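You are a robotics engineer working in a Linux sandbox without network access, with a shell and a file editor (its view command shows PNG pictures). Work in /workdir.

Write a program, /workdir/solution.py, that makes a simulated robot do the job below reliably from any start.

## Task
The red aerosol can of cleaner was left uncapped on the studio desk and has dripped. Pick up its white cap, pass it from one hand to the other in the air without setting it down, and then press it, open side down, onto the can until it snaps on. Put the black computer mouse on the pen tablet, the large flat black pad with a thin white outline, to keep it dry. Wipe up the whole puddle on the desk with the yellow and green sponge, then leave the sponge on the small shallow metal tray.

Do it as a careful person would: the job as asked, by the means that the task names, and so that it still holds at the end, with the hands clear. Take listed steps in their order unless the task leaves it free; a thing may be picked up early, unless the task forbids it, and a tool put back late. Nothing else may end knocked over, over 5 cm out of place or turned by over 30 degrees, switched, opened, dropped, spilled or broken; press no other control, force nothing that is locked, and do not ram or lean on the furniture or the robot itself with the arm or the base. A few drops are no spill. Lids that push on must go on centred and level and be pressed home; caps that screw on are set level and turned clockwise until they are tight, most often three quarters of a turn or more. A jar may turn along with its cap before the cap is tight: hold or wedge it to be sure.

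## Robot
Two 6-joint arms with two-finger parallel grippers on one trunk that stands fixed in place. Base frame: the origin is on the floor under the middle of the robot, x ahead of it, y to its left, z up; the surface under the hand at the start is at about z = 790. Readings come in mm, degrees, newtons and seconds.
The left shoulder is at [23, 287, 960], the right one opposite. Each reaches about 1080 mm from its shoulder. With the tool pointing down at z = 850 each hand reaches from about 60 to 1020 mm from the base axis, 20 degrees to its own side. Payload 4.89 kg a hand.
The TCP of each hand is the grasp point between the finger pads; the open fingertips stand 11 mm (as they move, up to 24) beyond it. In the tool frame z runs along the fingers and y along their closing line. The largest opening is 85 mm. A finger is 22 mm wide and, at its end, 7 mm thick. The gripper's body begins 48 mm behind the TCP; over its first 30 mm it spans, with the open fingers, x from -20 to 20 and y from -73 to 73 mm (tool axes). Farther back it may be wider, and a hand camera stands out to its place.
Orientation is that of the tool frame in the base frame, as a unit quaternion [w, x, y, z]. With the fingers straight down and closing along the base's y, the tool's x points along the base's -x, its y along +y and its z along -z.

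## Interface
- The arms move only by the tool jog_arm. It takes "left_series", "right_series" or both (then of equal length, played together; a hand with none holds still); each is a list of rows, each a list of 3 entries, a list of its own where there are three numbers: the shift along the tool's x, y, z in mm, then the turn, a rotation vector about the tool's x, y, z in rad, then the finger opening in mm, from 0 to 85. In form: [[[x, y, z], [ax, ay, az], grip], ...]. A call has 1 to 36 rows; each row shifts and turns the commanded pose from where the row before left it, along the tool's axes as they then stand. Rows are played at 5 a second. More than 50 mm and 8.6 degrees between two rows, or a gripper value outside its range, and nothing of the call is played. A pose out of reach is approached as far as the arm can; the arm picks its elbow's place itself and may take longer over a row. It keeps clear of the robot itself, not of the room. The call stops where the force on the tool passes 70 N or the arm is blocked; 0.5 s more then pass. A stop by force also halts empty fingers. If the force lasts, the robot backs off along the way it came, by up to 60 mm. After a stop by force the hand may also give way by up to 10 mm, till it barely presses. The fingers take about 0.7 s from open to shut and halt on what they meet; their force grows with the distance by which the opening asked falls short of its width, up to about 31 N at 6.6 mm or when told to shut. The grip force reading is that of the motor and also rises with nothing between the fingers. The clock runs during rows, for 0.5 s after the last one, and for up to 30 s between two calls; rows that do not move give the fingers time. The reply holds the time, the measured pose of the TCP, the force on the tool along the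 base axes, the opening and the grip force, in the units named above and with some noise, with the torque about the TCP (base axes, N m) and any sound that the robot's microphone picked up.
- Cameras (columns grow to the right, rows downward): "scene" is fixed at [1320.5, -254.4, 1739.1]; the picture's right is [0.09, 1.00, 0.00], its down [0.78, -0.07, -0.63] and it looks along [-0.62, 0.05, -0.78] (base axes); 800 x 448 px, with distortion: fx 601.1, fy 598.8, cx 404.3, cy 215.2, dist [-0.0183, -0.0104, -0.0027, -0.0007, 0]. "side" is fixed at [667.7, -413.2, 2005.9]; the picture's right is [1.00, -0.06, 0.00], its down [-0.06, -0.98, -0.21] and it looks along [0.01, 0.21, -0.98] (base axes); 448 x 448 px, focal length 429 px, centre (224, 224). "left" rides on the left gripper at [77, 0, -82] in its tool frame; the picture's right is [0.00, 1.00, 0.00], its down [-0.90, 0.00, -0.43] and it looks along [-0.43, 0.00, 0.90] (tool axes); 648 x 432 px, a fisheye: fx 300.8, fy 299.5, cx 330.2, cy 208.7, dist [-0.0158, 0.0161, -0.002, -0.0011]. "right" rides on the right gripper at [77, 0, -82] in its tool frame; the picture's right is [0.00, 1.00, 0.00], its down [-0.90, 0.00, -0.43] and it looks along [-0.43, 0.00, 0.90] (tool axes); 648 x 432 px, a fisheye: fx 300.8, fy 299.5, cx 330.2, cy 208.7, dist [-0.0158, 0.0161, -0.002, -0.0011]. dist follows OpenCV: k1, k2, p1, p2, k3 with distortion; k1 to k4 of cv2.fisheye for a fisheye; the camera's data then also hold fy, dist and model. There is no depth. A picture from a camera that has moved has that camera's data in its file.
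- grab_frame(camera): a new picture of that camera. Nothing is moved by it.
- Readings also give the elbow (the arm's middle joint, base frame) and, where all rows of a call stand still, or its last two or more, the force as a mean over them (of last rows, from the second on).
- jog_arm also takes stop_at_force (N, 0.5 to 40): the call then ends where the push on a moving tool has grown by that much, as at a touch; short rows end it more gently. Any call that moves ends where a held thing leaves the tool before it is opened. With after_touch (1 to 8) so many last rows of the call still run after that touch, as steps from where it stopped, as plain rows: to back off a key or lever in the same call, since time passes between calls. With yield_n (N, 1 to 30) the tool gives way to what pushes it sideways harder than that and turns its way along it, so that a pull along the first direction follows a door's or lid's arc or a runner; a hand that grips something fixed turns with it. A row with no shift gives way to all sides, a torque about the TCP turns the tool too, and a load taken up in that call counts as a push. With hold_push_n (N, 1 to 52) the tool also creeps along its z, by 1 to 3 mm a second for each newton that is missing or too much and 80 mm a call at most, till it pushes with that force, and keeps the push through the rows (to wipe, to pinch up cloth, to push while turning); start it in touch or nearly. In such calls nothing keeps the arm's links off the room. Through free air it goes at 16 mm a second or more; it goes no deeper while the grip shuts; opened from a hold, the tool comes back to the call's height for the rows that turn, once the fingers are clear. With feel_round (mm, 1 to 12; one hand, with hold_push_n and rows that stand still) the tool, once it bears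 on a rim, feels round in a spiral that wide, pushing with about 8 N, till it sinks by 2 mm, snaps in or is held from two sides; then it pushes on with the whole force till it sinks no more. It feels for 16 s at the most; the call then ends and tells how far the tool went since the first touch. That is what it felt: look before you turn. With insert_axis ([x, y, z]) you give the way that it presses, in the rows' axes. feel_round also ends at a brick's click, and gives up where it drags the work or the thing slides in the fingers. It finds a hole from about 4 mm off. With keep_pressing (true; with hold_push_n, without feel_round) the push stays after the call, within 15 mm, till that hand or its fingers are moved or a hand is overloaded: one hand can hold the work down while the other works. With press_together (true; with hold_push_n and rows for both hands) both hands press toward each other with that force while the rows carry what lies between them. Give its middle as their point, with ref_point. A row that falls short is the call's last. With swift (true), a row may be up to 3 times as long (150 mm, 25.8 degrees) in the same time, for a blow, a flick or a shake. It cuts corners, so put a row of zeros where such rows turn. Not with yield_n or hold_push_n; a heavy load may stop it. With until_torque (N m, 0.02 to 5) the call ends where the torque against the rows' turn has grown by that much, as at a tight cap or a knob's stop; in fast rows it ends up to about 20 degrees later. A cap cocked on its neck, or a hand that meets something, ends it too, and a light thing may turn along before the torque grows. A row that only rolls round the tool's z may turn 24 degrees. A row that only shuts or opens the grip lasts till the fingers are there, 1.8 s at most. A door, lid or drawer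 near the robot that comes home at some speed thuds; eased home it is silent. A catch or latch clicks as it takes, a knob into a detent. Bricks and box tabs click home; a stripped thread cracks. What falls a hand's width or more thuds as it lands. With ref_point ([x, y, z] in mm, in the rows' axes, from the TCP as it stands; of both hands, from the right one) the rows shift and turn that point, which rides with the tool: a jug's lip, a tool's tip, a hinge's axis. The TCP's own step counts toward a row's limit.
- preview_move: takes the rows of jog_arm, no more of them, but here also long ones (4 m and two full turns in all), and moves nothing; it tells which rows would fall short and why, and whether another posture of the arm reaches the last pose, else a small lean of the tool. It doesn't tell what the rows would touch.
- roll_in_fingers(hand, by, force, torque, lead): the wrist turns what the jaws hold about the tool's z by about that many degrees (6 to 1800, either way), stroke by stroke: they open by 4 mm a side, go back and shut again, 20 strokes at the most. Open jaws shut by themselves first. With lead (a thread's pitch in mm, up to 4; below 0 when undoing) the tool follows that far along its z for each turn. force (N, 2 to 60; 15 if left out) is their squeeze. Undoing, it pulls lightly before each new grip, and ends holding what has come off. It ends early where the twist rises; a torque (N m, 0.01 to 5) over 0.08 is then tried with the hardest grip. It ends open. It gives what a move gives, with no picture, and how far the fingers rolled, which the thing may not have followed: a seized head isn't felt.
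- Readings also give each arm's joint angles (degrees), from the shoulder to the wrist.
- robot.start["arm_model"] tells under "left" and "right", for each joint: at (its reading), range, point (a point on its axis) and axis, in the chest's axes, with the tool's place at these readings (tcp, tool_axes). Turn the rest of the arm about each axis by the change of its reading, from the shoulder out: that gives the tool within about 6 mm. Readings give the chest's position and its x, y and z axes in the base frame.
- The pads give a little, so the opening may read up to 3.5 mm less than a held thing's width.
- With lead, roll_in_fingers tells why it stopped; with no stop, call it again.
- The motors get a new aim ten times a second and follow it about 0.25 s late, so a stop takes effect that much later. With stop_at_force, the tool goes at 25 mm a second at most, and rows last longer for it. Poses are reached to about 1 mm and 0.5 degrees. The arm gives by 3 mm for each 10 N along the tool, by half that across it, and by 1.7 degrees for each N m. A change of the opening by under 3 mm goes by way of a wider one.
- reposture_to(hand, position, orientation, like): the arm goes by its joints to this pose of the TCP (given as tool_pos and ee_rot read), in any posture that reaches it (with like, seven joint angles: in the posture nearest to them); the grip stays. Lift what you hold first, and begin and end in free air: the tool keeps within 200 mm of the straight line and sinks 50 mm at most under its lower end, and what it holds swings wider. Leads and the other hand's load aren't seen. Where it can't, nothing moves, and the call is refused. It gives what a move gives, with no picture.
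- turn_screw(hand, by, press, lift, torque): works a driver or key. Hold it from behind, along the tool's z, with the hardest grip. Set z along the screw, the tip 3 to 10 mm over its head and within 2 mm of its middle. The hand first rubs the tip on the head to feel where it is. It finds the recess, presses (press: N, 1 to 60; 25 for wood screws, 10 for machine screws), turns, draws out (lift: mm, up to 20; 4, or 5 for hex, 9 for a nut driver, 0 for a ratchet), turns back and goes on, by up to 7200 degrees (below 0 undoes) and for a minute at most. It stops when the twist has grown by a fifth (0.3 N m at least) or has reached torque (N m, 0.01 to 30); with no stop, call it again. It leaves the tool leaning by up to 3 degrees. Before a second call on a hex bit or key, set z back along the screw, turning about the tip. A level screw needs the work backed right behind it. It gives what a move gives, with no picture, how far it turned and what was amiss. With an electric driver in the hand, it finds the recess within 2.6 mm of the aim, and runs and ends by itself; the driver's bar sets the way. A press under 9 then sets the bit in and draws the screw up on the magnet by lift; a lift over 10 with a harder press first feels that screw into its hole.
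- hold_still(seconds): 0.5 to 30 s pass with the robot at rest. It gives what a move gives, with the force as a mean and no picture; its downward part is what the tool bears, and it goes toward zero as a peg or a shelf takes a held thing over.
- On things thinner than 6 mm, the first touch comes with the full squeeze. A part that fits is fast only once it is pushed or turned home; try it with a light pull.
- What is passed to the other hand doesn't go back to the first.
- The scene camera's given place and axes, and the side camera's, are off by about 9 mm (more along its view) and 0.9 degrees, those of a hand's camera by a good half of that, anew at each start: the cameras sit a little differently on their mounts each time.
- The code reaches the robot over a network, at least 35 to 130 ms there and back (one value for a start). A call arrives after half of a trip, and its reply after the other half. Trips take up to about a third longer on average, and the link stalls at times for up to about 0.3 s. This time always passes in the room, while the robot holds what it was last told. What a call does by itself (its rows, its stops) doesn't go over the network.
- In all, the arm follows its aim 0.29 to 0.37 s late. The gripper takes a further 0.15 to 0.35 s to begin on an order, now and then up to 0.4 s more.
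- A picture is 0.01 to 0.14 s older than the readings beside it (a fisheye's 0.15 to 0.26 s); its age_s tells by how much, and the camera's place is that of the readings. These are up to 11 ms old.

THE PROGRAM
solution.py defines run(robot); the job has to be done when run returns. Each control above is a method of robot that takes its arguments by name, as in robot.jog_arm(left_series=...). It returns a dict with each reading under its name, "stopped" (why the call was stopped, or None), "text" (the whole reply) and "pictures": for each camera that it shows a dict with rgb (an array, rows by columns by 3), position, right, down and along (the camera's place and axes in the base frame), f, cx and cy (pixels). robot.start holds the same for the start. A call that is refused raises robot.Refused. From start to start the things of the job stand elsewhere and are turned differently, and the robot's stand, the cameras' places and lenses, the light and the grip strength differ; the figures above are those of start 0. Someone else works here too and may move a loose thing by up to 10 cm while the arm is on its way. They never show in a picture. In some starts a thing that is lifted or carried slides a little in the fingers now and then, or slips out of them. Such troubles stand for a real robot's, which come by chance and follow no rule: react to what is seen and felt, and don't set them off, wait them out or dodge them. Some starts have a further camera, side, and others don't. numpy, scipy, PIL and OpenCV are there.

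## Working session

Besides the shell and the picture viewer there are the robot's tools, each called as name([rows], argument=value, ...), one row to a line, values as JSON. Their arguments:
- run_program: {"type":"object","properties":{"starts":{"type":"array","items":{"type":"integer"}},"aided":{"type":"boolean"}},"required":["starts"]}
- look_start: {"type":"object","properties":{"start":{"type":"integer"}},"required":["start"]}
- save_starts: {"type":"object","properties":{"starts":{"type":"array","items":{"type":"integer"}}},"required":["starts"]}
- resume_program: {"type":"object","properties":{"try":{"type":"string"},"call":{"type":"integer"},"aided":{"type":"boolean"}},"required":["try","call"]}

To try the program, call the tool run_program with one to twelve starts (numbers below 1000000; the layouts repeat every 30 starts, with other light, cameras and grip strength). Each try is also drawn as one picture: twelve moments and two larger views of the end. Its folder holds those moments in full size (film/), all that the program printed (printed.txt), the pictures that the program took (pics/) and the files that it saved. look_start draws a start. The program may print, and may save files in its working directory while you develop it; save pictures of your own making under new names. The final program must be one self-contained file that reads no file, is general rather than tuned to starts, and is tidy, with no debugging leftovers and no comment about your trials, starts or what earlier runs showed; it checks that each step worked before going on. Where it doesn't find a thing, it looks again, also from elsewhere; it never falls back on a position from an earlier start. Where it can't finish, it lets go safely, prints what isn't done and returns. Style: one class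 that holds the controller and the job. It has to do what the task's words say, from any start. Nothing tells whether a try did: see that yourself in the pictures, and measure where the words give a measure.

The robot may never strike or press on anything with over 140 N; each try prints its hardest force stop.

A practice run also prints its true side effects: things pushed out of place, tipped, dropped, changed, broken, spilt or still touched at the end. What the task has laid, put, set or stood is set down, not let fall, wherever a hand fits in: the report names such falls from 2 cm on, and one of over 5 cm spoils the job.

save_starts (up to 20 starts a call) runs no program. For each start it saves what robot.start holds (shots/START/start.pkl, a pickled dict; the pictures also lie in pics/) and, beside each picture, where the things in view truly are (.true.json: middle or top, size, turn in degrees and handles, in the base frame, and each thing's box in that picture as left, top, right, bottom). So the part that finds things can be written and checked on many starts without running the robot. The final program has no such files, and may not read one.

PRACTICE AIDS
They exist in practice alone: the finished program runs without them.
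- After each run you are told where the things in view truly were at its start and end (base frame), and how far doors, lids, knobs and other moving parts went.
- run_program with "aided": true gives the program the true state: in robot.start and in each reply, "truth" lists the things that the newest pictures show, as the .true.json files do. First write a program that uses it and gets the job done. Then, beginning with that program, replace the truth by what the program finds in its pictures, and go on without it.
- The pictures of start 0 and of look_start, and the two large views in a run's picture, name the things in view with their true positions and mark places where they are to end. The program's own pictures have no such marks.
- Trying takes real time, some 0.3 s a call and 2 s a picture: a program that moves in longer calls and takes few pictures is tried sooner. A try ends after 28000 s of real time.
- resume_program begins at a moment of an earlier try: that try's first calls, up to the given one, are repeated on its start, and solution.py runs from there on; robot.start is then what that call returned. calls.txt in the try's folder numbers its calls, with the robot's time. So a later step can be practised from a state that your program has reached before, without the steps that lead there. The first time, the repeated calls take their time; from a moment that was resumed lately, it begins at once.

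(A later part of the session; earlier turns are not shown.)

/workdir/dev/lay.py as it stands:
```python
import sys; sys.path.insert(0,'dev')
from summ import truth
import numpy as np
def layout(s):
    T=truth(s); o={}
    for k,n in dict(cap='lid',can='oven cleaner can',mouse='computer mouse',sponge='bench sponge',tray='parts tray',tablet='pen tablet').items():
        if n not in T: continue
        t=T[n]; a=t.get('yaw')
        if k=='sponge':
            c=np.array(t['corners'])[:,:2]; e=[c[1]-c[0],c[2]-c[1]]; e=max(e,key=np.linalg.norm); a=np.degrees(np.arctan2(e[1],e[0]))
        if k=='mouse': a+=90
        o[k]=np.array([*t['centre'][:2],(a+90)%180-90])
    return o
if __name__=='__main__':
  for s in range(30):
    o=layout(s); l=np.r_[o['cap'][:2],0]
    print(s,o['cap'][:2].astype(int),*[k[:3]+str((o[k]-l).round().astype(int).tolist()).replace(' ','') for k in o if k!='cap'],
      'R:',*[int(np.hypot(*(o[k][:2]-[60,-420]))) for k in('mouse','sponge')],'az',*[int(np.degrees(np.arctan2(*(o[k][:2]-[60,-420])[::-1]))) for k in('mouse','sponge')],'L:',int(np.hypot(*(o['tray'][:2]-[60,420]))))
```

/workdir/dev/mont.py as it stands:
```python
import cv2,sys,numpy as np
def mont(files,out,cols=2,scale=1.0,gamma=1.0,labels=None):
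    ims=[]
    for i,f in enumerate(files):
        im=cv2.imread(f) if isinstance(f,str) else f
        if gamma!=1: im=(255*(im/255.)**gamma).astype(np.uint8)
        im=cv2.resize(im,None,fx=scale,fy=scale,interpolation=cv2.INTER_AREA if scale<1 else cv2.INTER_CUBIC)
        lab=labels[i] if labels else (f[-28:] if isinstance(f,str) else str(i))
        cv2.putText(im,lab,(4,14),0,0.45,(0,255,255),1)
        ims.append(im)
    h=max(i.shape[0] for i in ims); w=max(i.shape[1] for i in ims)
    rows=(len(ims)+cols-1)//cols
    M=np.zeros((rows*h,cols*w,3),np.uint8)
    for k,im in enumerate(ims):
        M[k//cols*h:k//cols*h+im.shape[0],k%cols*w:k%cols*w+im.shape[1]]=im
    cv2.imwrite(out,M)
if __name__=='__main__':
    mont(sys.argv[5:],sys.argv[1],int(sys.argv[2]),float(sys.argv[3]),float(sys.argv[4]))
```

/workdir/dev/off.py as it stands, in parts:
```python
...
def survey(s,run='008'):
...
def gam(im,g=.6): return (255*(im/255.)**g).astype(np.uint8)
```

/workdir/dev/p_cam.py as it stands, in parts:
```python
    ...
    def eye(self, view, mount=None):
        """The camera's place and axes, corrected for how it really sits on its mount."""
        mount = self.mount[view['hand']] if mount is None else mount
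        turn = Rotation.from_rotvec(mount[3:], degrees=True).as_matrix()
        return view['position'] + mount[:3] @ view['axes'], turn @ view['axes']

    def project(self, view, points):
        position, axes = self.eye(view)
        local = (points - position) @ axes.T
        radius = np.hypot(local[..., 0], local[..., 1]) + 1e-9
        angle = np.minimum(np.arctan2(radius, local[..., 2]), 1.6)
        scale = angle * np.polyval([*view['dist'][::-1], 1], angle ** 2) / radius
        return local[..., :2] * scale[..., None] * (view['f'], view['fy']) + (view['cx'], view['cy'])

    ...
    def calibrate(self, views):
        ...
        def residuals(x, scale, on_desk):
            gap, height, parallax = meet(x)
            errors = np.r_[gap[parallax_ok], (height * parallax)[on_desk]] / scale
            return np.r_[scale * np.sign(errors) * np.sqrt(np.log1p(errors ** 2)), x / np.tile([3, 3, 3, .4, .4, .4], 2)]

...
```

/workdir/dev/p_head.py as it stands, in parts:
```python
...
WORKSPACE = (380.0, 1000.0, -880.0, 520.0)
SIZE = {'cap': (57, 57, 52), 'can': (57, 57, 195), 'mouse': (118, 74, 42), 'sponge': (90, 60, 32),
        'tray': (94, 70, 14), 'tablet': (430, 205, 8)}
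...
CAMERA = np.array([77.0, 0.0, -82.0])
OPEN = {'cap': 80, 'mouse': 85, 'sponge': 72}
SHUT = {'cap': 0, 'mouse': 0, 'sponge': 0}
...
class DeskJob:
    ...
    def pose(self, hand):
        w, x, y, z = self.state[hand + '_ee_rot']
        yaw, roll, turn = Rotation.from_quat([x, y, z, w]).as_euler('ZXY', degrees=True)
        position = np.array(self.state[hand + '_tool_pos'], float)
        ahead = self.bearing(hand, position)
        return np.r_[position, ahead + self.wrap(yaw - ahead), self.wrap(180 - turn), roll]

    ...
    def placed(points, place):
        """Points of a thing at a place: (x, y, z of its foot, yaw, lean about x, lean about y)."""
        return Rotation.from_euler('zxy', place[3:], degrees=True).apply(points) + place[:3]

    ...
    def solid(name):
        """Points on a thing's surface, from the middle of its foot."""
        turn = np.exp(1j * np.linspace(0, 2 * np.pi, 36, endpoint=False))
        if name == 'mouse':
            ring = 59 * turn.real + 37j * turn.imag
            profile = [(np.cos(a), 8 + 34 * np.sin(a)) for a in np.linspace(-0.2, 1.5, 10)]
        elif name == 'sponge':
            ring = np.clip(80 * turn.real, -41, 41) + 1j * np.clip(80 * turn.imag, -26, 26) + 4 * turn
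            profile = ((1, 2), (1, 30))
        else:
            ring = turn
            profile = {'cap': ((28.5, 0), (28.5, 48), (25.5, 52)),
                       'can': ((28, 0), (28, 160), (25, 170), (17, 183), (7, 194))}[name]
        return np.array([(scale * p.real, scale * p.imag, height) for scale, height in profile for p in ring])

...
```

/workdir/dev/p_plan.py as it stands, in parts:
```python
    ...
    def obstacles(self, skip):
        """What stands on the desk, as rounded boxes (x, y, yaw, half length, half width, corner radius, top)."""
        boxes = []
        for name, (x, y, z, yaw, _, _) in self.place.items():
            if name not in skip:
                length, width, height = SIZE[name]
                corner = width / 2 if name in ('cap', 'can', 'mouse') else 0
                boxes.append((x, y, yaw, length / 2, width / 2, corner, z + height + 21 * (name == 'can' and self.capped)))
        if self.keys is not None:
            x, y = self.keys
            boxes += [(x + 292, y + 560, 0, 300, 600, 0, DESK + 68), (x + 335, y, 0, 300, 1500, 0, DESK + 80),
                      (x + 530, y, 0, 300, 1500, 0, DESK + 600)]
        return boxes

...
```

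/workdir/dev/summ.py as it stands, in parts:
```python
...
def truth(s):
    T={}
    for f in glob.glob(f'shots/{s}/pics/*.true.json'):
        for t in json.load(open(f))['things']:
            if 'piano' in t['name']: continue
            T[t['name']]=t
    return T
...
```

run_program(starts=[14])

```text
start 14: the program ran to its end; ended at 121 s after 34 calls; force stops 0; side effects: bench sponge was laid on the spill, not wiped over it; picture: runs/009_start14/film.png
truly, at the start (base frame, mm): lid middle [530.0, -80.0, 816.0], turned -90.0 degrees; oven cleaner can middle [676.0, 95.0, 887.0], turned -42.0 degrees; computer mouse middle [483.0, 200.0, 811.0], turned 4.0 degrees; pen tablet middle [690.0, -390.0, 794.0], turned -87.0 degrees; bench sponge middle [656.0, 217.0, 806.0]; parts tray middle [480.0, -434.0, 797.0], turned -7.0 degrees; workstation e five key middle [829.0, 174.0, 854.0], turned to -0.0 degrees (shut 0.0, open 3.0); workstation d five key middle [829.0, 200.0, 854.0], turned to -0.0 degrees (shut 0.0, open 3.0); workstation f five key middle [828.0, 155.0, 854.0], turned to -0.0 degrees (shut 0.0, open 3.0); workstation c five key middle [829.0, 226.0, 854.0], turned to -0.0 degrees (shut 0.0, open 3.0); workstation g five key middle [827.0, 130.0, 854.0], turned to -0.0 degrees (shut 0.0, open 3.0); workstation b four key middle [828.0, 245.0, 854.0], turned to -0.0 degrees (shut 0.0, open 3.0); stage piano c sharp five key middle [427.0, 174.0, 736.0], turned to -0.0 degrees (shut 0.0, open 3.0); stage piano a sharp four key middle [427.0, 216.0, 736.0], turned to -0.0 degrees (shut 0.0, open 3.0); workstation a four key middle [827.0, 270.0, 854.0], turned to -0.0 degrees (shut 0.0, open 3.0); workstation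 a five key middle [827.0, 105.0, 854.0], turned to -0.0 degrees (shut 0.0, open 3.0)
truly, at the end (base frame, mm): lid middle [530.0, -80.0, 816.0], turned -90.0 degrees; oven cleaner can middle [676.0, 95.0, 887.0], turned -42.0 degrees; computer mouse middle [483.0, 200.0, 811.0], turned 4.0 degrees; pen tablet middle [690.0, -390.0, 794.0], turned -87.0 degrees; bench sponge middle [656.0, 217.0, 806.0]; parts tray middle [480.0, -434.0, 797.0], turned -7.0 degrees; workstation b six key middle [828.0, -84.0, 854.0], turned to -0.0 degrees (shut 0.0, open 3.0); workstation a six key middle [827.0, -59.0, 854.0], turned to -0.0 degrees (shut 0.0, open 3.0); workstation g six key middle [827.0, -34.0, 854.0], turned to -0.0 degrees (shut 0.0, open 3.0); workstation c seven key middle [837.0, -105.0, 854.0], turned to -0.0 degrees (shut 0.0, open 3.0); workstation f six key middle [828.0, -9.0, 854.0], turned to -0.0 degrees (shut 0.0, open 3.0); workstation a sharp six key middle [864.0, -73.0, 861.0], turned to -0.0 degrees (shut 0.0, open 3.0); workstation e six key middle [829.0, 10.0, 854.0], turned to -0.0 degrees (shut 0.0, open 3.0); workstation g sharp six key middle [864.0, -47.0, 861.0], turned to -0.0 degrees (shut 0.0, open 3.0); workstation f sharp six key middle [864.0, -20.0, 861.0], turned to -0.0 degrees (shut 0.0, open 3.0); workstation d six key middle [829.0, 36.0, 854.0], turned to -0.0 degrees (shut 0.0, open 3.0)
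truly, parts that move: workstation e five key turns from 0 (shut) to 3 (open) degrees: -0 at the start, -0 to -0 on the way, -0 at the end; workstation d five key turns from 0 (shut) to 3 (open) degrees: -0 at the start, -0 to -0 on the way, -0 at the end; workstation f five key turns from 0 (shut) to 3 (open) degrees: -0 at the start, -0 to -0 on the way, -0 at the end; workstation c five key turns from 0 (shut) to 3 (open) degrees: -0 at the start, -0 to -0 on the way, -0 at the end; workstation g five key turns from 0 (shut) to 3 (open) degrees: -0 at the start, -0 to -0 on the way, -0 at the end; workstation b four key turns from 0 (shut) to 3 (open) degrees: -0 at the start, -0 to -0 on the way, -0 at the end; stage piano c sharp five key turns from 0 (shut) to 3 (open) degrees: -0 at the start, -0 to -0 on the way, -0 at the end; stage piano a sharp four key turns from 0 (shut) to 3 (open) degrees: -0 at the start, -0 to -0 on the way, -0 at the end
  20.6 s: the tablet is at [ 700. -390.]
  20.6 s: the tray is at [ 479. -434.]
  20.6 s: the can is at [676.  95.]
  20.6 s: the cap is at [530. -80.]
  20.6 s: the mouse is at [483. 200.]
  20.6 s: the sponge is at [653. 220.]
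[ 762. -152.] {'left': array([  1.4,   0.8, -16.9,   0.5,   0.2,  -0.2]), 'right': array([2.8, 2.3, 8.1, 0.1, 0.1, 0.4])}
probe y -82.0
850 True [ -1.2 -81.2 849.2] [-1.1, 0.2, 0.7] 
842 True [ -1.1 -83.4 843. ] [-0.6, -0.1, -0.2] 
834 True [ -2.6 -81.7 834.1] [1.4, 0.0, -0.5] 
824 True [ -8.1 -82.7 823.5] [-0.2, -0.5, 0.1] 
810 True [ -8.4 -83.2 810.7] [0.0, -0.2, 0.2]
```

```bash
cd /workdir; sed -i 's/(x + 292, y + 560, 0, 300, 600, 0, DESK + 68)/(x + 298, y + 560, 0, 300, 600, 0, DESK + 68)/' dev/p_plan.py; sed -i 's/np.tile(\[3, 3, 3, .4, .4, .4\], 2)/np.tile([4, 4, 8, .5, .5, .5], 2)/' dev/p_cam.py
cat > dev/t.py <<'EOF'
from off import *
ims=[]
def overlay(j,v,name,place,half=70):
    pts=j.placed(j.solid(name),place); c=pts.mean(0); e=j.eye(v)[0]; d=(c-e)/np.linalg.norm(c-e); r=np.cross(v['axes'][1],d); r/=np.linalg.norm(r); u=np.cross(d,r)
    st=half/105; a,b=np.meshgrid(np.arange(-105,105)*st,np.arange(-105,105)*st); px=j.project(v,c+a[...,None]*r+b[...,None]*u).astype(np.float32)
    im=gam(cv2.remap(v['rgb'],px,None,cv2.INTER_CUBIC)[...,::-1],.7); q=pts-e; q=np.c_[q@r,q@u]/(q@d)[:,None]*np.linalg.norm(c-e)/st+105
    cv2.polylines(im,[cv2.convexHull(q.astype(np.int32))],True,(255,0,255)); return im
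if __name__=='__main__':
  for s in (5,9,22):
    j,V,L=survey(s); t=layout(s)['sponge']
    for i in (0,2,4,6): ims.append(overlay(j,V[i],'sponge',np.r_[t[:2],790,t[2],0,0]))
  j,V,L=survey(0,'003'); t=layout(0)['sponge']
  for i in (10,6,4): ims.append(overlay(j,V[i],'sponge',np.r_[t[:2],790,t[2],0,0]))
  mont(ims,'dev/m1.png',5,1.2)
EOF
python dev/t.py; cp dev/t.py dev/ovl.py
```

```text
(no output)
```

View /workdir/dev/m1.png

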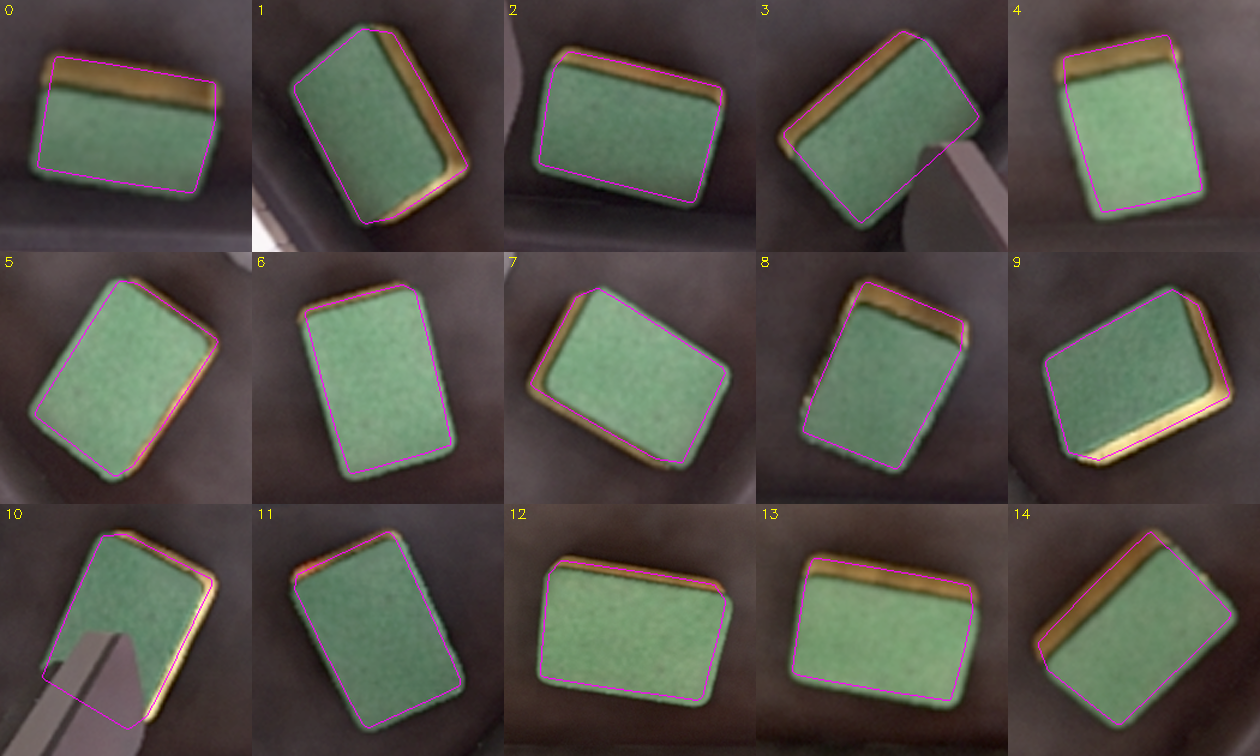

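```bash
cd /workdir; sed -i "s/'sponge': (90, 60, 32)/'sponge': (96, 66, 32)/; s/np.clip(80 \* turn.real, -41, 41) + 1j \* np.clip(80 \* turn.imag, -26, 26) + 4 \* turn/np.clip(80 * turn.real, -43, 43) + 1j * np.clip(80 * turn.imag, -28, 28) + 5 * turn/; s/'sponge': 72}/'sponge': 76}/" dev/p_head.py
cat > dev/wrap.py <<'EOF'
import sys,pickle,traceback,copy,time; sys.path.insert(0,'/workdir/dev')
import numpy as np
np.set_printoptions(suppress=True,precision=1,linewidth=200)
import built
class Dev(built.DeskJob):
    def __init__(s,robot):
        super().__init__(robot); s.log=[]; s.out=open('out.txt','w',buffering=1); s.truth={}; s.t0=time.time()
    def say(s,t): print(f'{s.state["time"]:6.1f} [{len(s.log)}] {t}',file=s.out)
    def look(s,hand):
        r=s.robot.grab_frame(camera=hand)
        for t in r.get('truth') or []:
            if 'key' not in t['name']: s.truth[t['name']]=t
        return s.make_view(hand,r['pictures'][hand])
    def make_view(s,hand,pic):
        s.log.append(dict(cam=hand,tag='',pic=pic,r={k:v for k,v in s.state.items() if k not in('pictures','truth','text')},truth=dict(s.truth),load=copy.deepcopy(s.load),place=copy.deepcopy(s.place),mount=dict(s.mount)))
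        return super().make_view(hand,pic)
    def find(s,name,views,*a):
        p=super().find(name,views,*a)
        s.say(f'  find {name} {None if p is None else p[:4]} '+' '.join(f'{q:.2f}@{int(f[0])},{int(f[1])}' for q,f in sorted(s.fits,key=lambda f:-f[0])[:3])); return p
    def jog(s,hand,rows,**o):
        try: return super().jog(hand,rows,**o)
        finally:
            if s.state['stopped'] or s.state.get('heard'): s.say(f"  {hand} {s.pose(hand)} F{s.state[hand+'_force']} {(s.state['stopped'] or '')[:45]} {s.state.get('heard') or ''}")
    def close_on(s,hand,*a):
        super().close_on(hand,*a); s.say(f"  grip {hand} {s.pose(hand)} {s.state[hand+'_opening']} {s.state[hand+'_gripper_force']}")
    def go(s,f=None):
        try: (f or s.run)()
        except Exception: traceback.print_exc(file=s.out); print('CRASH')
        s.say(f'real {time.time()-s.t0:.0f} {s.mount}'); pickle.dump(s.log,open('log.pkl','wb'))
EOF
cat > dev/build.sh <<'EOF'
cd /workdir; cat dev/p_{head,cam,find,plan,move,job}.py > dev/built.py
cat > solution.py <<'END'
import sys; sys.path.insert(0,'/workdir/dev')
from wrap import Dev
def run(robot): Dev(robot).go()
END
EOF
bash dev/build.sh
```

```text
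(no output)
```

run_program(starts=[9], aided=true)

```text
start 9: the program ran to its end; ended at 776 s after 326 calls; force stops 0; side effects: parts tray was pushed out of place; picture: runs/010_start9/film.png
truly, at the start (base frame, mm): lid middle [580.0, -80.0, 816.0], turned -90.0 degrees; oven cleaner can middle [705.0, -54.0, 887.0], turned -31.0 degrees; computer mouse middle [582.0, 209.0, 811.0], turned 74.0 degrees; pen tablet middle [625.0, -555.0, 794.0], turned 107.0 degrees; bench sponge middle [726.0, 211.0, 806.0]; parts tray middle [549.0, -184.0, 797.0], turned -53.0 degrees; stage piano g sharp seven key middle [477.0, -253.0, 736.0], turned to -0.0 degrees (shut 0.0, open 3.0); stage piano f sharp seven key middle [477.0, -227.0, 736.0], turned to -0.0 degrees (shut 0.0, open 3.0); stage piano a sharp seven key middle [477.0, -279.0, 736.0], turned to -0.0 degrees (shut 0.0, open 3.0); stage piano d sharp seven key middle [477.0, -184.0, 736.0], turned to -0.0 degrees (shut 0.0, open 3.0); stage piano c sharp seven key middle [477.0, -156.0, 736.0], turned to -0.0 degrees (shut 0.0, open 3.0); stage piano g seven key middle [439.0, -240.0, 728.0], turned to -0.0 degrees (shut 0.0, open 3.0); stage piano a seven key middle [439.0, -266.0, 728.0], turned to -0.0 degrees (shut 0.0, open 3.0); stage piano f seven key middle [440.0, -215.0, 728.0], turned to -0.0 degrees (shut 0.0, open 3.0); stage piano b seven key middle [440.0, -291.0, 728.0], turned to -0.0 degrees (shut 0.0, open 3.0); stage piano e seven key middle [441.0, -196.0, 728.0], turned to -0.0 degrees (shut 0.0, open 3.0)
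truly, at the end (base frame, mm): lid middle [702.0, -53.0, 980.0], turned -72.0 degrees; oven cleaner can middle [702.0, -53.0, 887.0], turned -31.0 degrees; computer mouse middle [615.0, -560.0, 819.0], turned 90.0 degrees; pen tablet middle [625.0, -555.0, 794.0], turned 107.0 degrees; bench sponge middle [590.0, -99.0, 820.0]; parts tray middle [593.0, -102.0, 797.0], turned -14.0 degrees; stage piano f sharp three key middle [477.0, 434.0, 736.0], turned to -0.0 degrees (shut 0.0, open 3.0); stage piano g sharp three key middle [477.0, 408.0, 736.0], turned to -0.0 degrees (shut 0.0, open 3.0); wrist rest middle [615.0, 580.0, 798.0], turned -89.0 degrees; stage piano d sharp three key middle [477.0, 476.0, 736.0], turned to -0.0 degrees (shut 0.0, open 3.0); stage piano a sharp three key middle [477.0, 381.0, 736.0], turned to -0.0 degrees (shut 0.0, open 3.0); stage piano c sharp three key middle [477.0, 504.0, 736.0], turned to -0.0 degrees (shut 0.0, open 3.0); stage piano g three key middle [440.0, 420.0, 728.0], turned to -0.0 degrees (shut 0.0, open 3.0); stage piano f three key middle [440.0, 446.0, 728.0], turned to -0.0 degrees (shut 0.0, open 3.0); stage piano e three key middle [441.0, 465.0, 728.0], turned to -0.0 degrees (shut 0.0, open 3.0); stage piano a three key middle [440.0, 395.0, 728.0], turned to -0.0 degrees (shut 0.0, open 3.0)
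truly, parts that move: stage piano g sharp seven key turns from 0 (shut) to 3 (open) degrees: -0 at the start, -0 to -0 on the way, -0 at the end; stage piano f sharp seven key turns from 0 (shut) to 3 (open) degrees: -0 at the start, -0 to -0 on the way, -0 at the end; stage piano a sharp seven key turns from 0 (shut) to 3 (open) degrees: -0 at the start, -0 to -0 on the way, -0 at the end; stage piano d sharp seven key turns from 0 (shut) to 3 (open) degrees: -0 at the start, -0 to -0 on the way, -0 at the end; stage piano c sharp seven key turns from 0 (shut) to 3 (open) degrees: -0 at the start, -0 to -0 on the way, -0 at the end; stage piano g seven key turns from 0 (shut) to 3 (open) degrees: -0 at the start, -0 to -0 on the way, -0 at the end; stage piano a seven key turns from 0 (shut) to 3 (open) degrees: -0 at the start, -0 to -0 on the way, -0 at the end; stage piano f seven key turns from 0 (shut) to 3 (open) degrees: -0 at the start, -0 to -0 on the way, -0 at the end
Not done: sponge on the tray
```

```bash
cd /workdir; ls; ls runs runs/010_start9; cat runs/010_start9/out.txt | tail -80
```

```text
dev
pics
runs
shots
solution.py
start0
runs:
003_start0
004_start0
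005_start7
006_start2
006_start7
007_start0
008_start22
008_start26
008_start5
008_start9
009_start14
010_start9

runs/010_start9:
calls.txt
film
film.png
log.pkl
out.txt
pics
printed.txt
solution.py
  20.9 [8]   find sponge [727.3 210.  790.   14.1] 0.76@727,210 0.76@727,210 0.41@747,214
  20.9 [8] the sponge is at [727. 210.]
  51.8 [9]   find cap [580.5 -81.  790.   81.3] 0.96@580,-80 0.96@580,-81 0.25@471,-171
  60.4 [9]   grip left [579.8 -80.5 837.  -78.9  -0.   -0.3] 56.0 42.4
  77.0 [11] hand-over fit 0.58 [ 0.8 -1.2 -0.3  0.  -1.6 -1.5]
  85.1 [11]   grip right [ 605.   -83.6 1027.6   32.1   83.3   -0.1] 55.7 42.5
  90.1 [11] the cap is passed from the left hand to the right
  96.8 [12]   find can [705.5 -54.2 790.  -59.4] 0.64@705,-54 0.61@705,-54 0.61@705,-54
 103.8 [14] cap in hand 0.65 [ 0.4  0.3 -0.2  0.   2.3  0.3]
 103.8 [14]   find can [704.  -51.8 790.  -53.6] 0.58@704,-51 0.53@704,-52 0.52@704,-52
 113.5 [14]   right [699.4 -54.9 976.3  29.4  83.6  -0. ] F[0.3, 0.3, 0.5] stopped in row 16 (right hand): the force on  snap
 113.5 [14] press snap [ 0.6 -0.   0.3 -0.1  1.  -0. ] [0.3, 0.3, 0.5]
 115.2 [15] cap on can 0.60 [ 0.   0.   0.   0.   6.5 -1.7]
 117.8 [15] done: cap pressed onto the can
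 129.9 [16]   find mouse [581.4 208.2 790.  163.7] 0.57@581,208 0.56@581,208 0.26@585,95
 138.3 [16]   grip right [582.4 208.  808.7 -16.3   0.2  -0.4] 73.6 42.6
 158.9 [17]   find tablet [ 615.1 -559.1  790.   107.3] 0.62@615,-559 0.36@605,-528 0.29@623,-580
 167.8 [17]   right [ 615.3 -560.   817.2    0.1   -0.2    0.1] F[-0.2, -0.1, 0.4] stopped in row 25 (right hand): the force on  
 172.3 [17] the mouse is set down at [ 615. -560.]
 172.3 [18]   find mouse [ 614.2 -561.1  798.    -0.5] 0.74@614,-561 0.74@614,-561 0.29@639,-570
 175.8 [19]   find tablet [ 615.1 -558.9  790.   107.3] 0.85@615,-558 0.65@621,-580 0.64@606,-532
 175.8 [20]   find mouse [ 615.2 -560.8  798.     0.4] 0.72@615,-560 0.72@615,-560 0.31@510,-658
 175.8 [20] done: mouse on the tablet
 184.3 [21]   find sponge [727.5 210.6 790.   14.3] 0.89@727,210 0.89@727,210 0.89@727,210
 193.8 [21]   grip left [728.2 209.9 828.   14.2   0.5  -0.1] 14.9 42.8
 206.2 [21]   left [557.2 -19.5 842.1  -0.2  -0.2   0.1] F[0.3, 0.0, 1.5] stopped in row 15 (left hand): the force on t 
 206.2 [21] wiping 4 lanes at [557. -20. 842.  -0.  -0.   0.]
 234.0 [22] 0 mm2 still wet, True
 234.0 [22] done: puddle wiped up
 243.2 [23]   find tray [ 550.5 -184.4  790.   126.7] 0.83@550,-184 0.65@547,-180 0.34@499,-223
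 251.9 [23]   left [ 550.4 -184.2  848.9  -53.2   -0.3   -0. ] F[-1.3, 0.1, 1.9] stopped in row 22 (left hand): the force on t 
 256.6 [23] the sponge is set down at [ 550. -184.]
 256.6 [24]   find sponge [531.8 -63.9 790.   90.5] 0.48@531,-63
 256.6 [24] the sponge is now at [532. -64.]
 264.1 [25]   find sponge [532.1 -71.3 790.  -87.5] 0.47@532,-71 0.47@530,-71 0.07@529,-48
 274.8 [25]   grip left [532.7 -71.4 826.  -87.4   0.2  -0. ] 16.2 39.5
 280.6 [26]   find tray None 0.38@593,-103 0.32@452,-243 0.26@450,-296
 290.2 [26]   left [ 550.6 -184.3  831.6  -53.1   -0.1   -0.3] F[0.4, -0.9, 1.4] stopped in row 29 (left hand): the force on t 
 295.0 [26] the sponge is set down at [ 551. -184.]
 295.0 [27]   find sponge [ 552.2 -181.5  804.   -52. ] 0.39@552,-181 0.38@552,-181 0.38@552,-181
 304.6 [28]   find tray [ 593.5 -103.3  790.   165.9] 0.73@593,-103 0.39@447,-246 0.36@464,-71
 304.6 [28] the tray is now at [ 593. -103.]
 304.6 [29]   find sponge [ 550.8 -183.2  790.   -52.5] 0.68@550,-183 0.68@550,-183 0.68@550,-183
 319.5 [30]   find sponge [ 552.1 -184.7  790.   -52.2] 0.73@552,-184 0.72@552,-184 0.72@552,-184
 329.3 [30]   grip left [ 552.  -184.7  827.4  -52.3   -0.    -0.3] 16.6 37.7
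 335.8 [31]   find tray [ 594.1 -103.1  790.   165.9] 0.79@594,-103 0.30@468,-222 0.26@482,-145
 344.1 [31]   left [ 593.5 -102.4  850.3  -14.3    0.1   -0.1] F[1.1, 0.0, 1.1] stopped in row 21 (left hand): the force on t 
 348.7 [31] the sponge is set down at [ 594. -102.]
 348.7 [32]   find sponge [590.9 -99.9 804.  -14.1] 0.87@590,-99 0.87@590,-99 0.87@590,-99
 358.3 [33]   find tray None 0.31@455,-229 0.27@472,-44 0.24@469,-113
 367.4 [34]   find tray None 0.26@464,25 0.26@464,-26 0.23@581,-101
 398.8 [40]   find tray None 0.39@974,160 0.36@989,96 0.31@730,386
 426.0 [46]   find tray None 0.32@619,411 0.31@617,-703 0.30@445,-298
 426.0 [46] the tray is nowhere to be seen
 431.6 [47]   find tray None 0.31@455,-229 0.29@471,-76 0.27@472,-44
 438.2 [48]   find tray None 0.25@464,25 0.23@581,-101 0.22@465,-75
 468.4 [54]   find tray None 0.36@974,164 0.33@990,96 0.30@730,386
 494.9 [60]   find tray None 0.29@619,411 0.28@445,-298 0.26@618,-703
 494.9 [60] the tray is nowhere to be seen
 500.3 [61]   find tray None 0.30@454,-229 0.28@471,-76 0.27@472,-43
 507.5 [62]   find tray None 0.27@464,25 0.26@464,-26 0.24@581,-101
 536.7 [68]   find tray None 0.37@974,164 0.33@989,96 0.32@991,311
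 564.9 [74]   find tray None 0.32@618,-703 0.30@619,411 0.27@612,-409
 564.9 [74] the tray is nowhere to be seen
 570.1 [75]   find tray None 0.31@455,-228 0.27@472,-44 0.25@467,-76
 577.3 [76]   find tray None 0.26@464,25 0.25@464,-26 0.23@581,-101
 607.6 [82]   find tray None 0.36@974,164 0.33@989,96 0.28@730,386
 634.5 [88]   find tray None 0.31@617,-703 0.29@619,412 0.28@445,-299
 634.5 [88] the tray is nowhere to be seen
 640.6 [89]   find tray None 0.29@470,-43 0.28@471,-76 0.24@470,-114
 647.3 [90]   find tray None 0.27@464,-25 0.26@464,25 0.24@464,-111
 676.4 [96]   find tray None 0.40@974,159 0.34@989,96 0.31@990,312
 701.6 [102]   find tray None 0.35@617,-702 0.30@613,-409 0.29@444,-301
 701.6 [102] the tray is nowhere to be seen
 707.1 [103]   find tray None 0.32@455,-228 0.29@472,-76 0.24@469,-113
 714.2 [104]   find tray None 0.28@464,25 0.25@464,-26 0.23@581,-100
 744.3 [110]   find tray None 0.40@972,160 0.34@989,95 0.31@990,310
 772.0 [116]   find tray None 0.30@618,-703 0.29@620,412 0.27@444,-298
 772.0 [116] the tray is nowhere to be seen
 776.0 [116] real 1426 {'left': array([-1.4,  1. ,  0.3, -0.3,  0.1, -0.1]), 'right': array([-2.6, -2. ,  6.4, -0.3, -1. , -0.1])}
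```

```bash
cd /workdir; wc -l dev/p_*.py; cat dev/p_head.py dev/p_cam.py
```

```text
  125 dev/p_cam.py
  252 dev/p_find.py
  135 dev/p_head.py
  377 dev/p_job.py
   79 dev/p_move.py
  251 dev/p_plan.py
 1219 total
"""Caps the spray can, moves the mouse onto the pen tablet, wipes up the puddle and puts the sponge on its tray.

Lengths are in mm and angles in degrees, in the base frame. A pose of a hand is
(x, y, z, yaw, pitch, roll): at pitch 0 the fingers point down and close across the yaw
direction, and a positive pitch tips them toward it.
"""
import itertools

import cv2
import numpy as np
from scipy import fft, ndimage, optimize, spatial
from scipy.spatial.transform import Rotation

SIDE = {'left': 1, 'right': -1}
DESK = 790.0
WORKSPACE = (380.0, 1000.0, -880.0, 520.0)
SIZE = {'cap': (57, 57, 52), 'can': (57, 57, 195), 'mouse': (118, 74, 42), 'sponge': (96, 66, 32),
        'tray': (94, 70, 14), 'tablet': (430, 205, 8)}
CAP_SEAT = 164.0
SURVEY = {'right': ((640, -250, 1100, 50, -20, 0), (680, -400, 1080, 0, -25, 0), (640, -560, 1100, -50, -20, 0)),
          'left': ((640, 300, 1100, 50, -20, 0), (680, 160, 1080, 0, -25, 0), (640, 50, 1100, -50, -20, 0))}
PARK = {'left': (450, 430, 1150, 0, 0, 0), 'right': (450, -480, 1150, 0, 0, 0)}
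CAMERA = np.array([77.0, 0.0, -82.0])
OPEN = {'cap': 80, 'mouse': 85, 'sponge': 76}
SHUT = {'cap': 0, 'mouse': 0, 'sponge': 0}
HELD = {'cap': (50, 61), 'mouse': (66, 78), 'sponge': (2.5, 45)}
COMFORT = 30.0
LEAST_ROOM = 3.0


class DeskJob:
    """The controller, the vision and the steps of the job."""

    def __init__(self, robot):
        self.robot = robot
        self.state = robot.start
        self.mount = {hand: np.zeros(6) for hand in SIDE}
        self.grip = {hand: 85.0 for hand in SIDE}
        self.load = {hand: None for hand in SIDE}
        self.place = {}
        self.wet = np.zeros((0, 2))
        self.puddle = None
        self.keys = None
        self.front = WORKSPACE[0]
        self.spare = []
        self.capped = False
        self.giver = None
        self.heard = ''
        self.random = np.random.default_rng(0)

    # Geometry

    @staticmethod
    def axes(pose):
        """The tool's axes, as columns, for one pose or many."""
        pose = np.asarray(pose, float)
        angles = np.stack([pose[..., 3], pose[..., 5], 180 - pose[..., 4]], -1).reshape(-1, 3)
        return Rotation.from_euler('ZXY', angles, degrees=True).as_matrix().reshape(*pose.shape[:-1], 3, 3)

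    @staticmethod
    def wrap(angle, period=360):
        return (angle + period / 2) % period - period / 2

    @staticmethod
    def bearing(hand, point):
        """The direction of a point from a hand's shoulder."""
        return np.degrees(np.arctan2(point[..., 1] - 420 * SIDE[hand], point[..., 0] - 60))

    def pose(self, hand):
        w, x, y, z = self.state[hand + '_ee_rot']
        yaw, roll, turn = Rotation.from_quat([x, y, z, w]).as_euler('ZXY', degrees=True)
        position = np.array(self.state[hand + '_tool_pos'], float)
        ahead = self.bearing(hand, position)
        return np.r_[position, ahead + self.wrap(yaw - ahead), self.wrap(180 - turn), roll]

    def backed(self, pose, distance):
        """Poses drawn back along the fingers."""
        pose = np.array(pose, float)
        pose[..., :3] -= distance * self.axes(pose)[..., 2]
        return pose

    @staticmethod
    def raised(pose, height):
        return np.add(pose, (0, 0, height, 0, 0, 0))

    @staticmethod
    def placed(points, place):
        """Points of a thing at a place: (x, y, z of its foot, yaw, lean about x, lean about y)."""
        return Rotation.from_euler('zxy', place[3:], degrees=True).apply(points) + place[:3]

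    @staticmethod
    def fingertip(opening):
        """How far the fingertips stand beyond the grasp point."""
        return np.interp(opening, (0, 30, 58, 74, 85), (24, 23.5, 19.5, 15, 11))

    def finger_parts(self, opening):
        """Pad, knuckle and linkage of both fingers, as points on their edges in the tool frame."""
        y, z = opening / 2, self.fingertip(opening)
        parts = []
        for width, corners in ((11, ((y, z), (y + 8, z), (y + 8, z - 38), (y, z - 38))),
                               (15, ((y, z - 38), (y + 11, z - 36), (y + 31, z - 47), (y + 31, z - 58), (y, z - 58))),
                               (20, ((y - 4, z - 58), (y + 31, z - 58), (58 + opening / 6, -92), (10, -80)))):
            profile = [np.linspace(a, b, 2, endpoint=False) for a, b in zip(corners, np.roll(corners, -1, 0))]
            part = np.array([(x, *p) for x in (-width, width) for p in np.concatenate(profile)])
            parts += [part, part * (1, -1, 1)]
        return parts

    @staticmethod
    def solid(name):
        """Points on a thing's surface, from the middle of its foot."""
        turn = np.exp(1j * np.linspace(0, 2 * np.pi, 36, endpoint=False))
        if name == 'mouse':
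            ring = 59 * turn.real + 37j * turn.imag
            profile = [(np.cos(a), 8 + 34 * np.sin(a)) for a in np.linspace(-0.2, 1.5, 10)]
        elif name == 'sponge':
            ring = np.clip(80 * turn.real, -43, 43) + 1j * np.clip(80 * turn.imag, -28, 28) + 5 * turn
            profile = ((1, 2), (1, 30))
        else:
            ring = turn
            profile = {'cap': ((28.5, 0), (28.5, 48), (25.5, 52)),
                       'can': ((28, 0), (28, 160), (25, 170), (17, 183), (7, 194))}[name]
        return np.array([(scale * p.real, scale * p.imag, height) for scale, height in profile for p in ring])

    def within(self, name, points):
        """Points (x, y) in a thing's own axes."""
        x, y, _, yaw = self.place[name][:4]
        local = (points[..., 0] - x + 1j * (points[..., 1] - y)) * np.exp(-1j * np.radians(yaw))
        return np.stack([local.real, local.imag], -1)

    def support(self, point):
        """The height at which a thing with its middle at this point rests."""
        for name in ('tray', 'tablet'):
            if name in self.place and np.all(abs(self.within(name, np.asarray(point))) < np.divide(SIZE[name][:2], 2)):
                return DESK + SIZE[name][2]
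        return DESK

    # Cameras

    def look(self, hand):
        return self.make_view(hand, self.robot.grab_frame(camera=hand)['pictures'][hand])

    def make_view(self, hand, picture):
        """A picture with its camera's data, the desk's colour and the hand's own place in it."""
        view = dict(picture, hand=hand, axes=np.array([picture[k] for k in ('right', 'down', 'along')], float))
        rgb = picture['rgb'].astype(np.float32)
        pose, parts = self.pose(hand), self.finger_parts(self.state[hand + '_opening'])
        if self.load[hand] and self.load[hand]['name'] != 'cap':
            parts.append(self.load[hand]['points'])
        view.update(log=np.log(rgb + 12), grey=np.log(rgb.mean(2) + 12),
                    hidden=[pose[:3] + part @ self.axes(pose).T for part in parts])
        self.mask(view)
        log, grey = view['log'][view['clear'] > 0], view['grey'][view['clear'] > 0]
        low, high = np.percentile(grey, (15, 60))
        view['desk'] = np.median(log[(grey >= low) & (grey <= high)], 0)
        view['tint'] = view['log'] - view['desk']
        return view

    def mask(self, view):
        """Marks the pixels that the hand does not cover."""
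        rows, columns = np.indices(view['grey'].shape)
        clear = (np.hypot(columns - view['cx'], rows - view['cy']) < 1.05 * view['f']).astype(np.uint8)
        for part in view['hidden']:
            cv2.fillConvexPoly(clear, cv2.convexHull(self.project(view, part).astype(np.int32)), 0)
        clear[-25:] = 0
        view['clear'] = cv2.erode(clear, np.ones((17, 17), np.uint8)).astype(np.float32)

    def eye(self, view, mount=None):
        """The camera's place and axes, corrected for how it really sits on its mount."""
        mount = self.mount[view['hand']] if mount is None else mount
        turn = Rotation.from_rotvec(mount[3:], degrees=True).as_matrix()
        return view['position'] + mount[:3] @ view['axes'], turn @ view['axes']

    def project(self, view, points):
        position, axes = self.eye(view)
        local = (points - position) @ axes.T
        radius = np.hypot(local[..., 0], local[..., 1]) + 1e-9
        angle = np.minimum(np.arctan2(radius, local[..., 2]), 1.6)
        scale = angle * np.polyval([*view['dist'][::-1], 1], angle ** 2) / radius
        return local[..., :2] * scale[..., None] * (view['f'], view['fy']) + (view['cx'], view['cy'])

    @staticmethod
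    def grid(area, z, step):
        x, y = np.meshgrid(np.arange(area[0], area[1], step), np.arange(area[2], area[3], step), indexing='ij')
        return np.stack([x, y, np.full_like(x, z, float)], -1)

    def top_view(self, view, layer, grid, steepest=50):
        """A layer of a view drawn onto a level grid, and a weight that falls as the view gets slanted."""
        pixels = self.project(view, grid).astype(np.float32)
        ray = grid - self.eye(view)[0]
        slant = np.degrees(np.arctan2(np.hypot(ray[..., 0], ray[..., 1]), -ray[..., 2]))
        weight = cv2.remap(view['clear'], pixels, None, cv2.INTER_NEAREST) * np.clip((steepest - slant) / 15, 0, 1)
        return cv2.remap(view[layer], pixels, None, cv2.INTER_LINEAR, borderMode=cv2.BORDER_REPLICATE), weight

    def blend(self, views, layer, grid, steepest=50):
        """The weighted mean of a layer over the views, on a level grid, and where anything is seen."""
        total = weights = 0
        for view in views:
            top, weight = self.top_view(view, layer, grid, steepest)
            total, weights = total + (weight.T * top.T).T, weights + weight
        return (total.T / np.maximum(weights, 1e-3).T).T.astype(np.float32), weights > 0.1

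    def track(self, views):
        """Desk features seen in two views: the views' numbers and the two rays in the cameras' axes."""
        step, window = 1.25, (19, 19)
        grid = self.grid(WORKSPACE, DESK, step)
        tops = []
        for view in views:
            top, weight = self.top_view(view, 'grey', grid)
            top = cv2.GaussianBlur(top, (0, 0), 1) - cv2.GaussianBlur(top, (0, 0), 5)
            top /= np.sqrt(cv2.GaussianBlur(top * top, (0, 0), 6) + 0.022 ** 2)
            tops.append((np.clip(128 + 45 * top, 0, 255).astype(np.uint8),
                         cv2.erode((weight > 0.2).astype(np.uint8), np.ones(window, np.uint8))))
        pairs, rays = [], []
        for i, j in itertools.combinations(range(len(views)), 2):
            first = cv2.goodFeaturesToTrack(tops[i][0], 400, 0.05, 7, mask=tops[i][1] & tops[j][1], blockSize=11)
            if first is None:
                continue
            second = cv2.calcOpticalFlowPyrLK(tops[i][0], tops[j][0], first, None, winSize=window, maxLevel=2)[0]
            for a, b in zip(first[:, 0], second[:, 0]):
                patches = [cv2.getRectSubPix(tops[k][0], window, p.tolist()) for k, p in ((i, a), (j, b))]
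                if cv2.matchTemplate(*patches, cv2.TM_CCOEFF_NORMED)[0, 0] > 0.8:
                    pairs.append((i, j))
                    rays.append([axes @ (grid[0, 0] + (p[1] * step, p[0] * step, 0) - position)
                                 for (position, axes), p in ((self.eye(views[i]), a), (self.eye(views[j]), b))])
        rays = np.array(rays).reshape(-1, 2, 3)
        return np.array(pairs, int).reshape(-1, 2), rays / np.linalg.norm(rays, axis=2, keepdims=True)

    def calibrate(self, views):
        """Finds how both cameras sit on their mounts: rays to one feature must meet, mostly on the desk."""
        pairs, rays = self.track(views)
        if len(pairs) < 100:
            return

        def meet(x):
            mounts = dict(zip(SIDE, x.reshape(2, 6)))
            positions, axes = map(np.array, zip(*(self.eye(view, mounts[view['hand']]) for view in views)))
            a, b = np.einsum('nkij,nki->knj', axes[pairs], rays)
            base, normal = positions[pairs[:, 1]] - positions[pairs[:, 0]], np.cross(a, b)
            parallax = np.linalg.norm(normal, axis=1) + 1e-6
            reach = np.sum(np.cross(base, b) * normal, 1) / parallax ** 2
            return np.sum(base * normal, 1) / parallax, positions[pairs[:, 0], 2] + reach * a[:, 2] - DESK, parallax

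        def residuals(x, scale, on_desk):
            gap, height, parallax = meet(x)
            errors = np.r_[gap[parallax_ok], (height * parallax)[on_desk]] / scale
            return np.r_[scale * np.sign(errors) * np.sqrt(np.log1p(errors ** 2)), x / np.tile([4, 4, 8, .5, .5, .5], 2)]

        x = np.concatenate([self.mount[hand] for hand in SIDE])
        parallax_ok = meet(x)[2] > 0.15
        on_desk = np.zeros(len(pairs), bool)
        for scale in (3, 1, 0.7, 0.7):
            x = optimize.least_squares(residuals, x, args=(scale, on_desk)).x
            if scale <= 1:
                gap, height, _ = meet(x)
                good = parallax_ok & (abs(gap) < 1.5)
                level = max(np.arange(-5, 4, 0.5), key=lambda h: np.sum(good & (abs(height - h) < 2)))
                on_desk = good & (abs(height - level) < 3.5)
        self.mount = dict(zip(SIDE, x.reshape(2, 6)))
        for view in views:
            self.mask(view)
```

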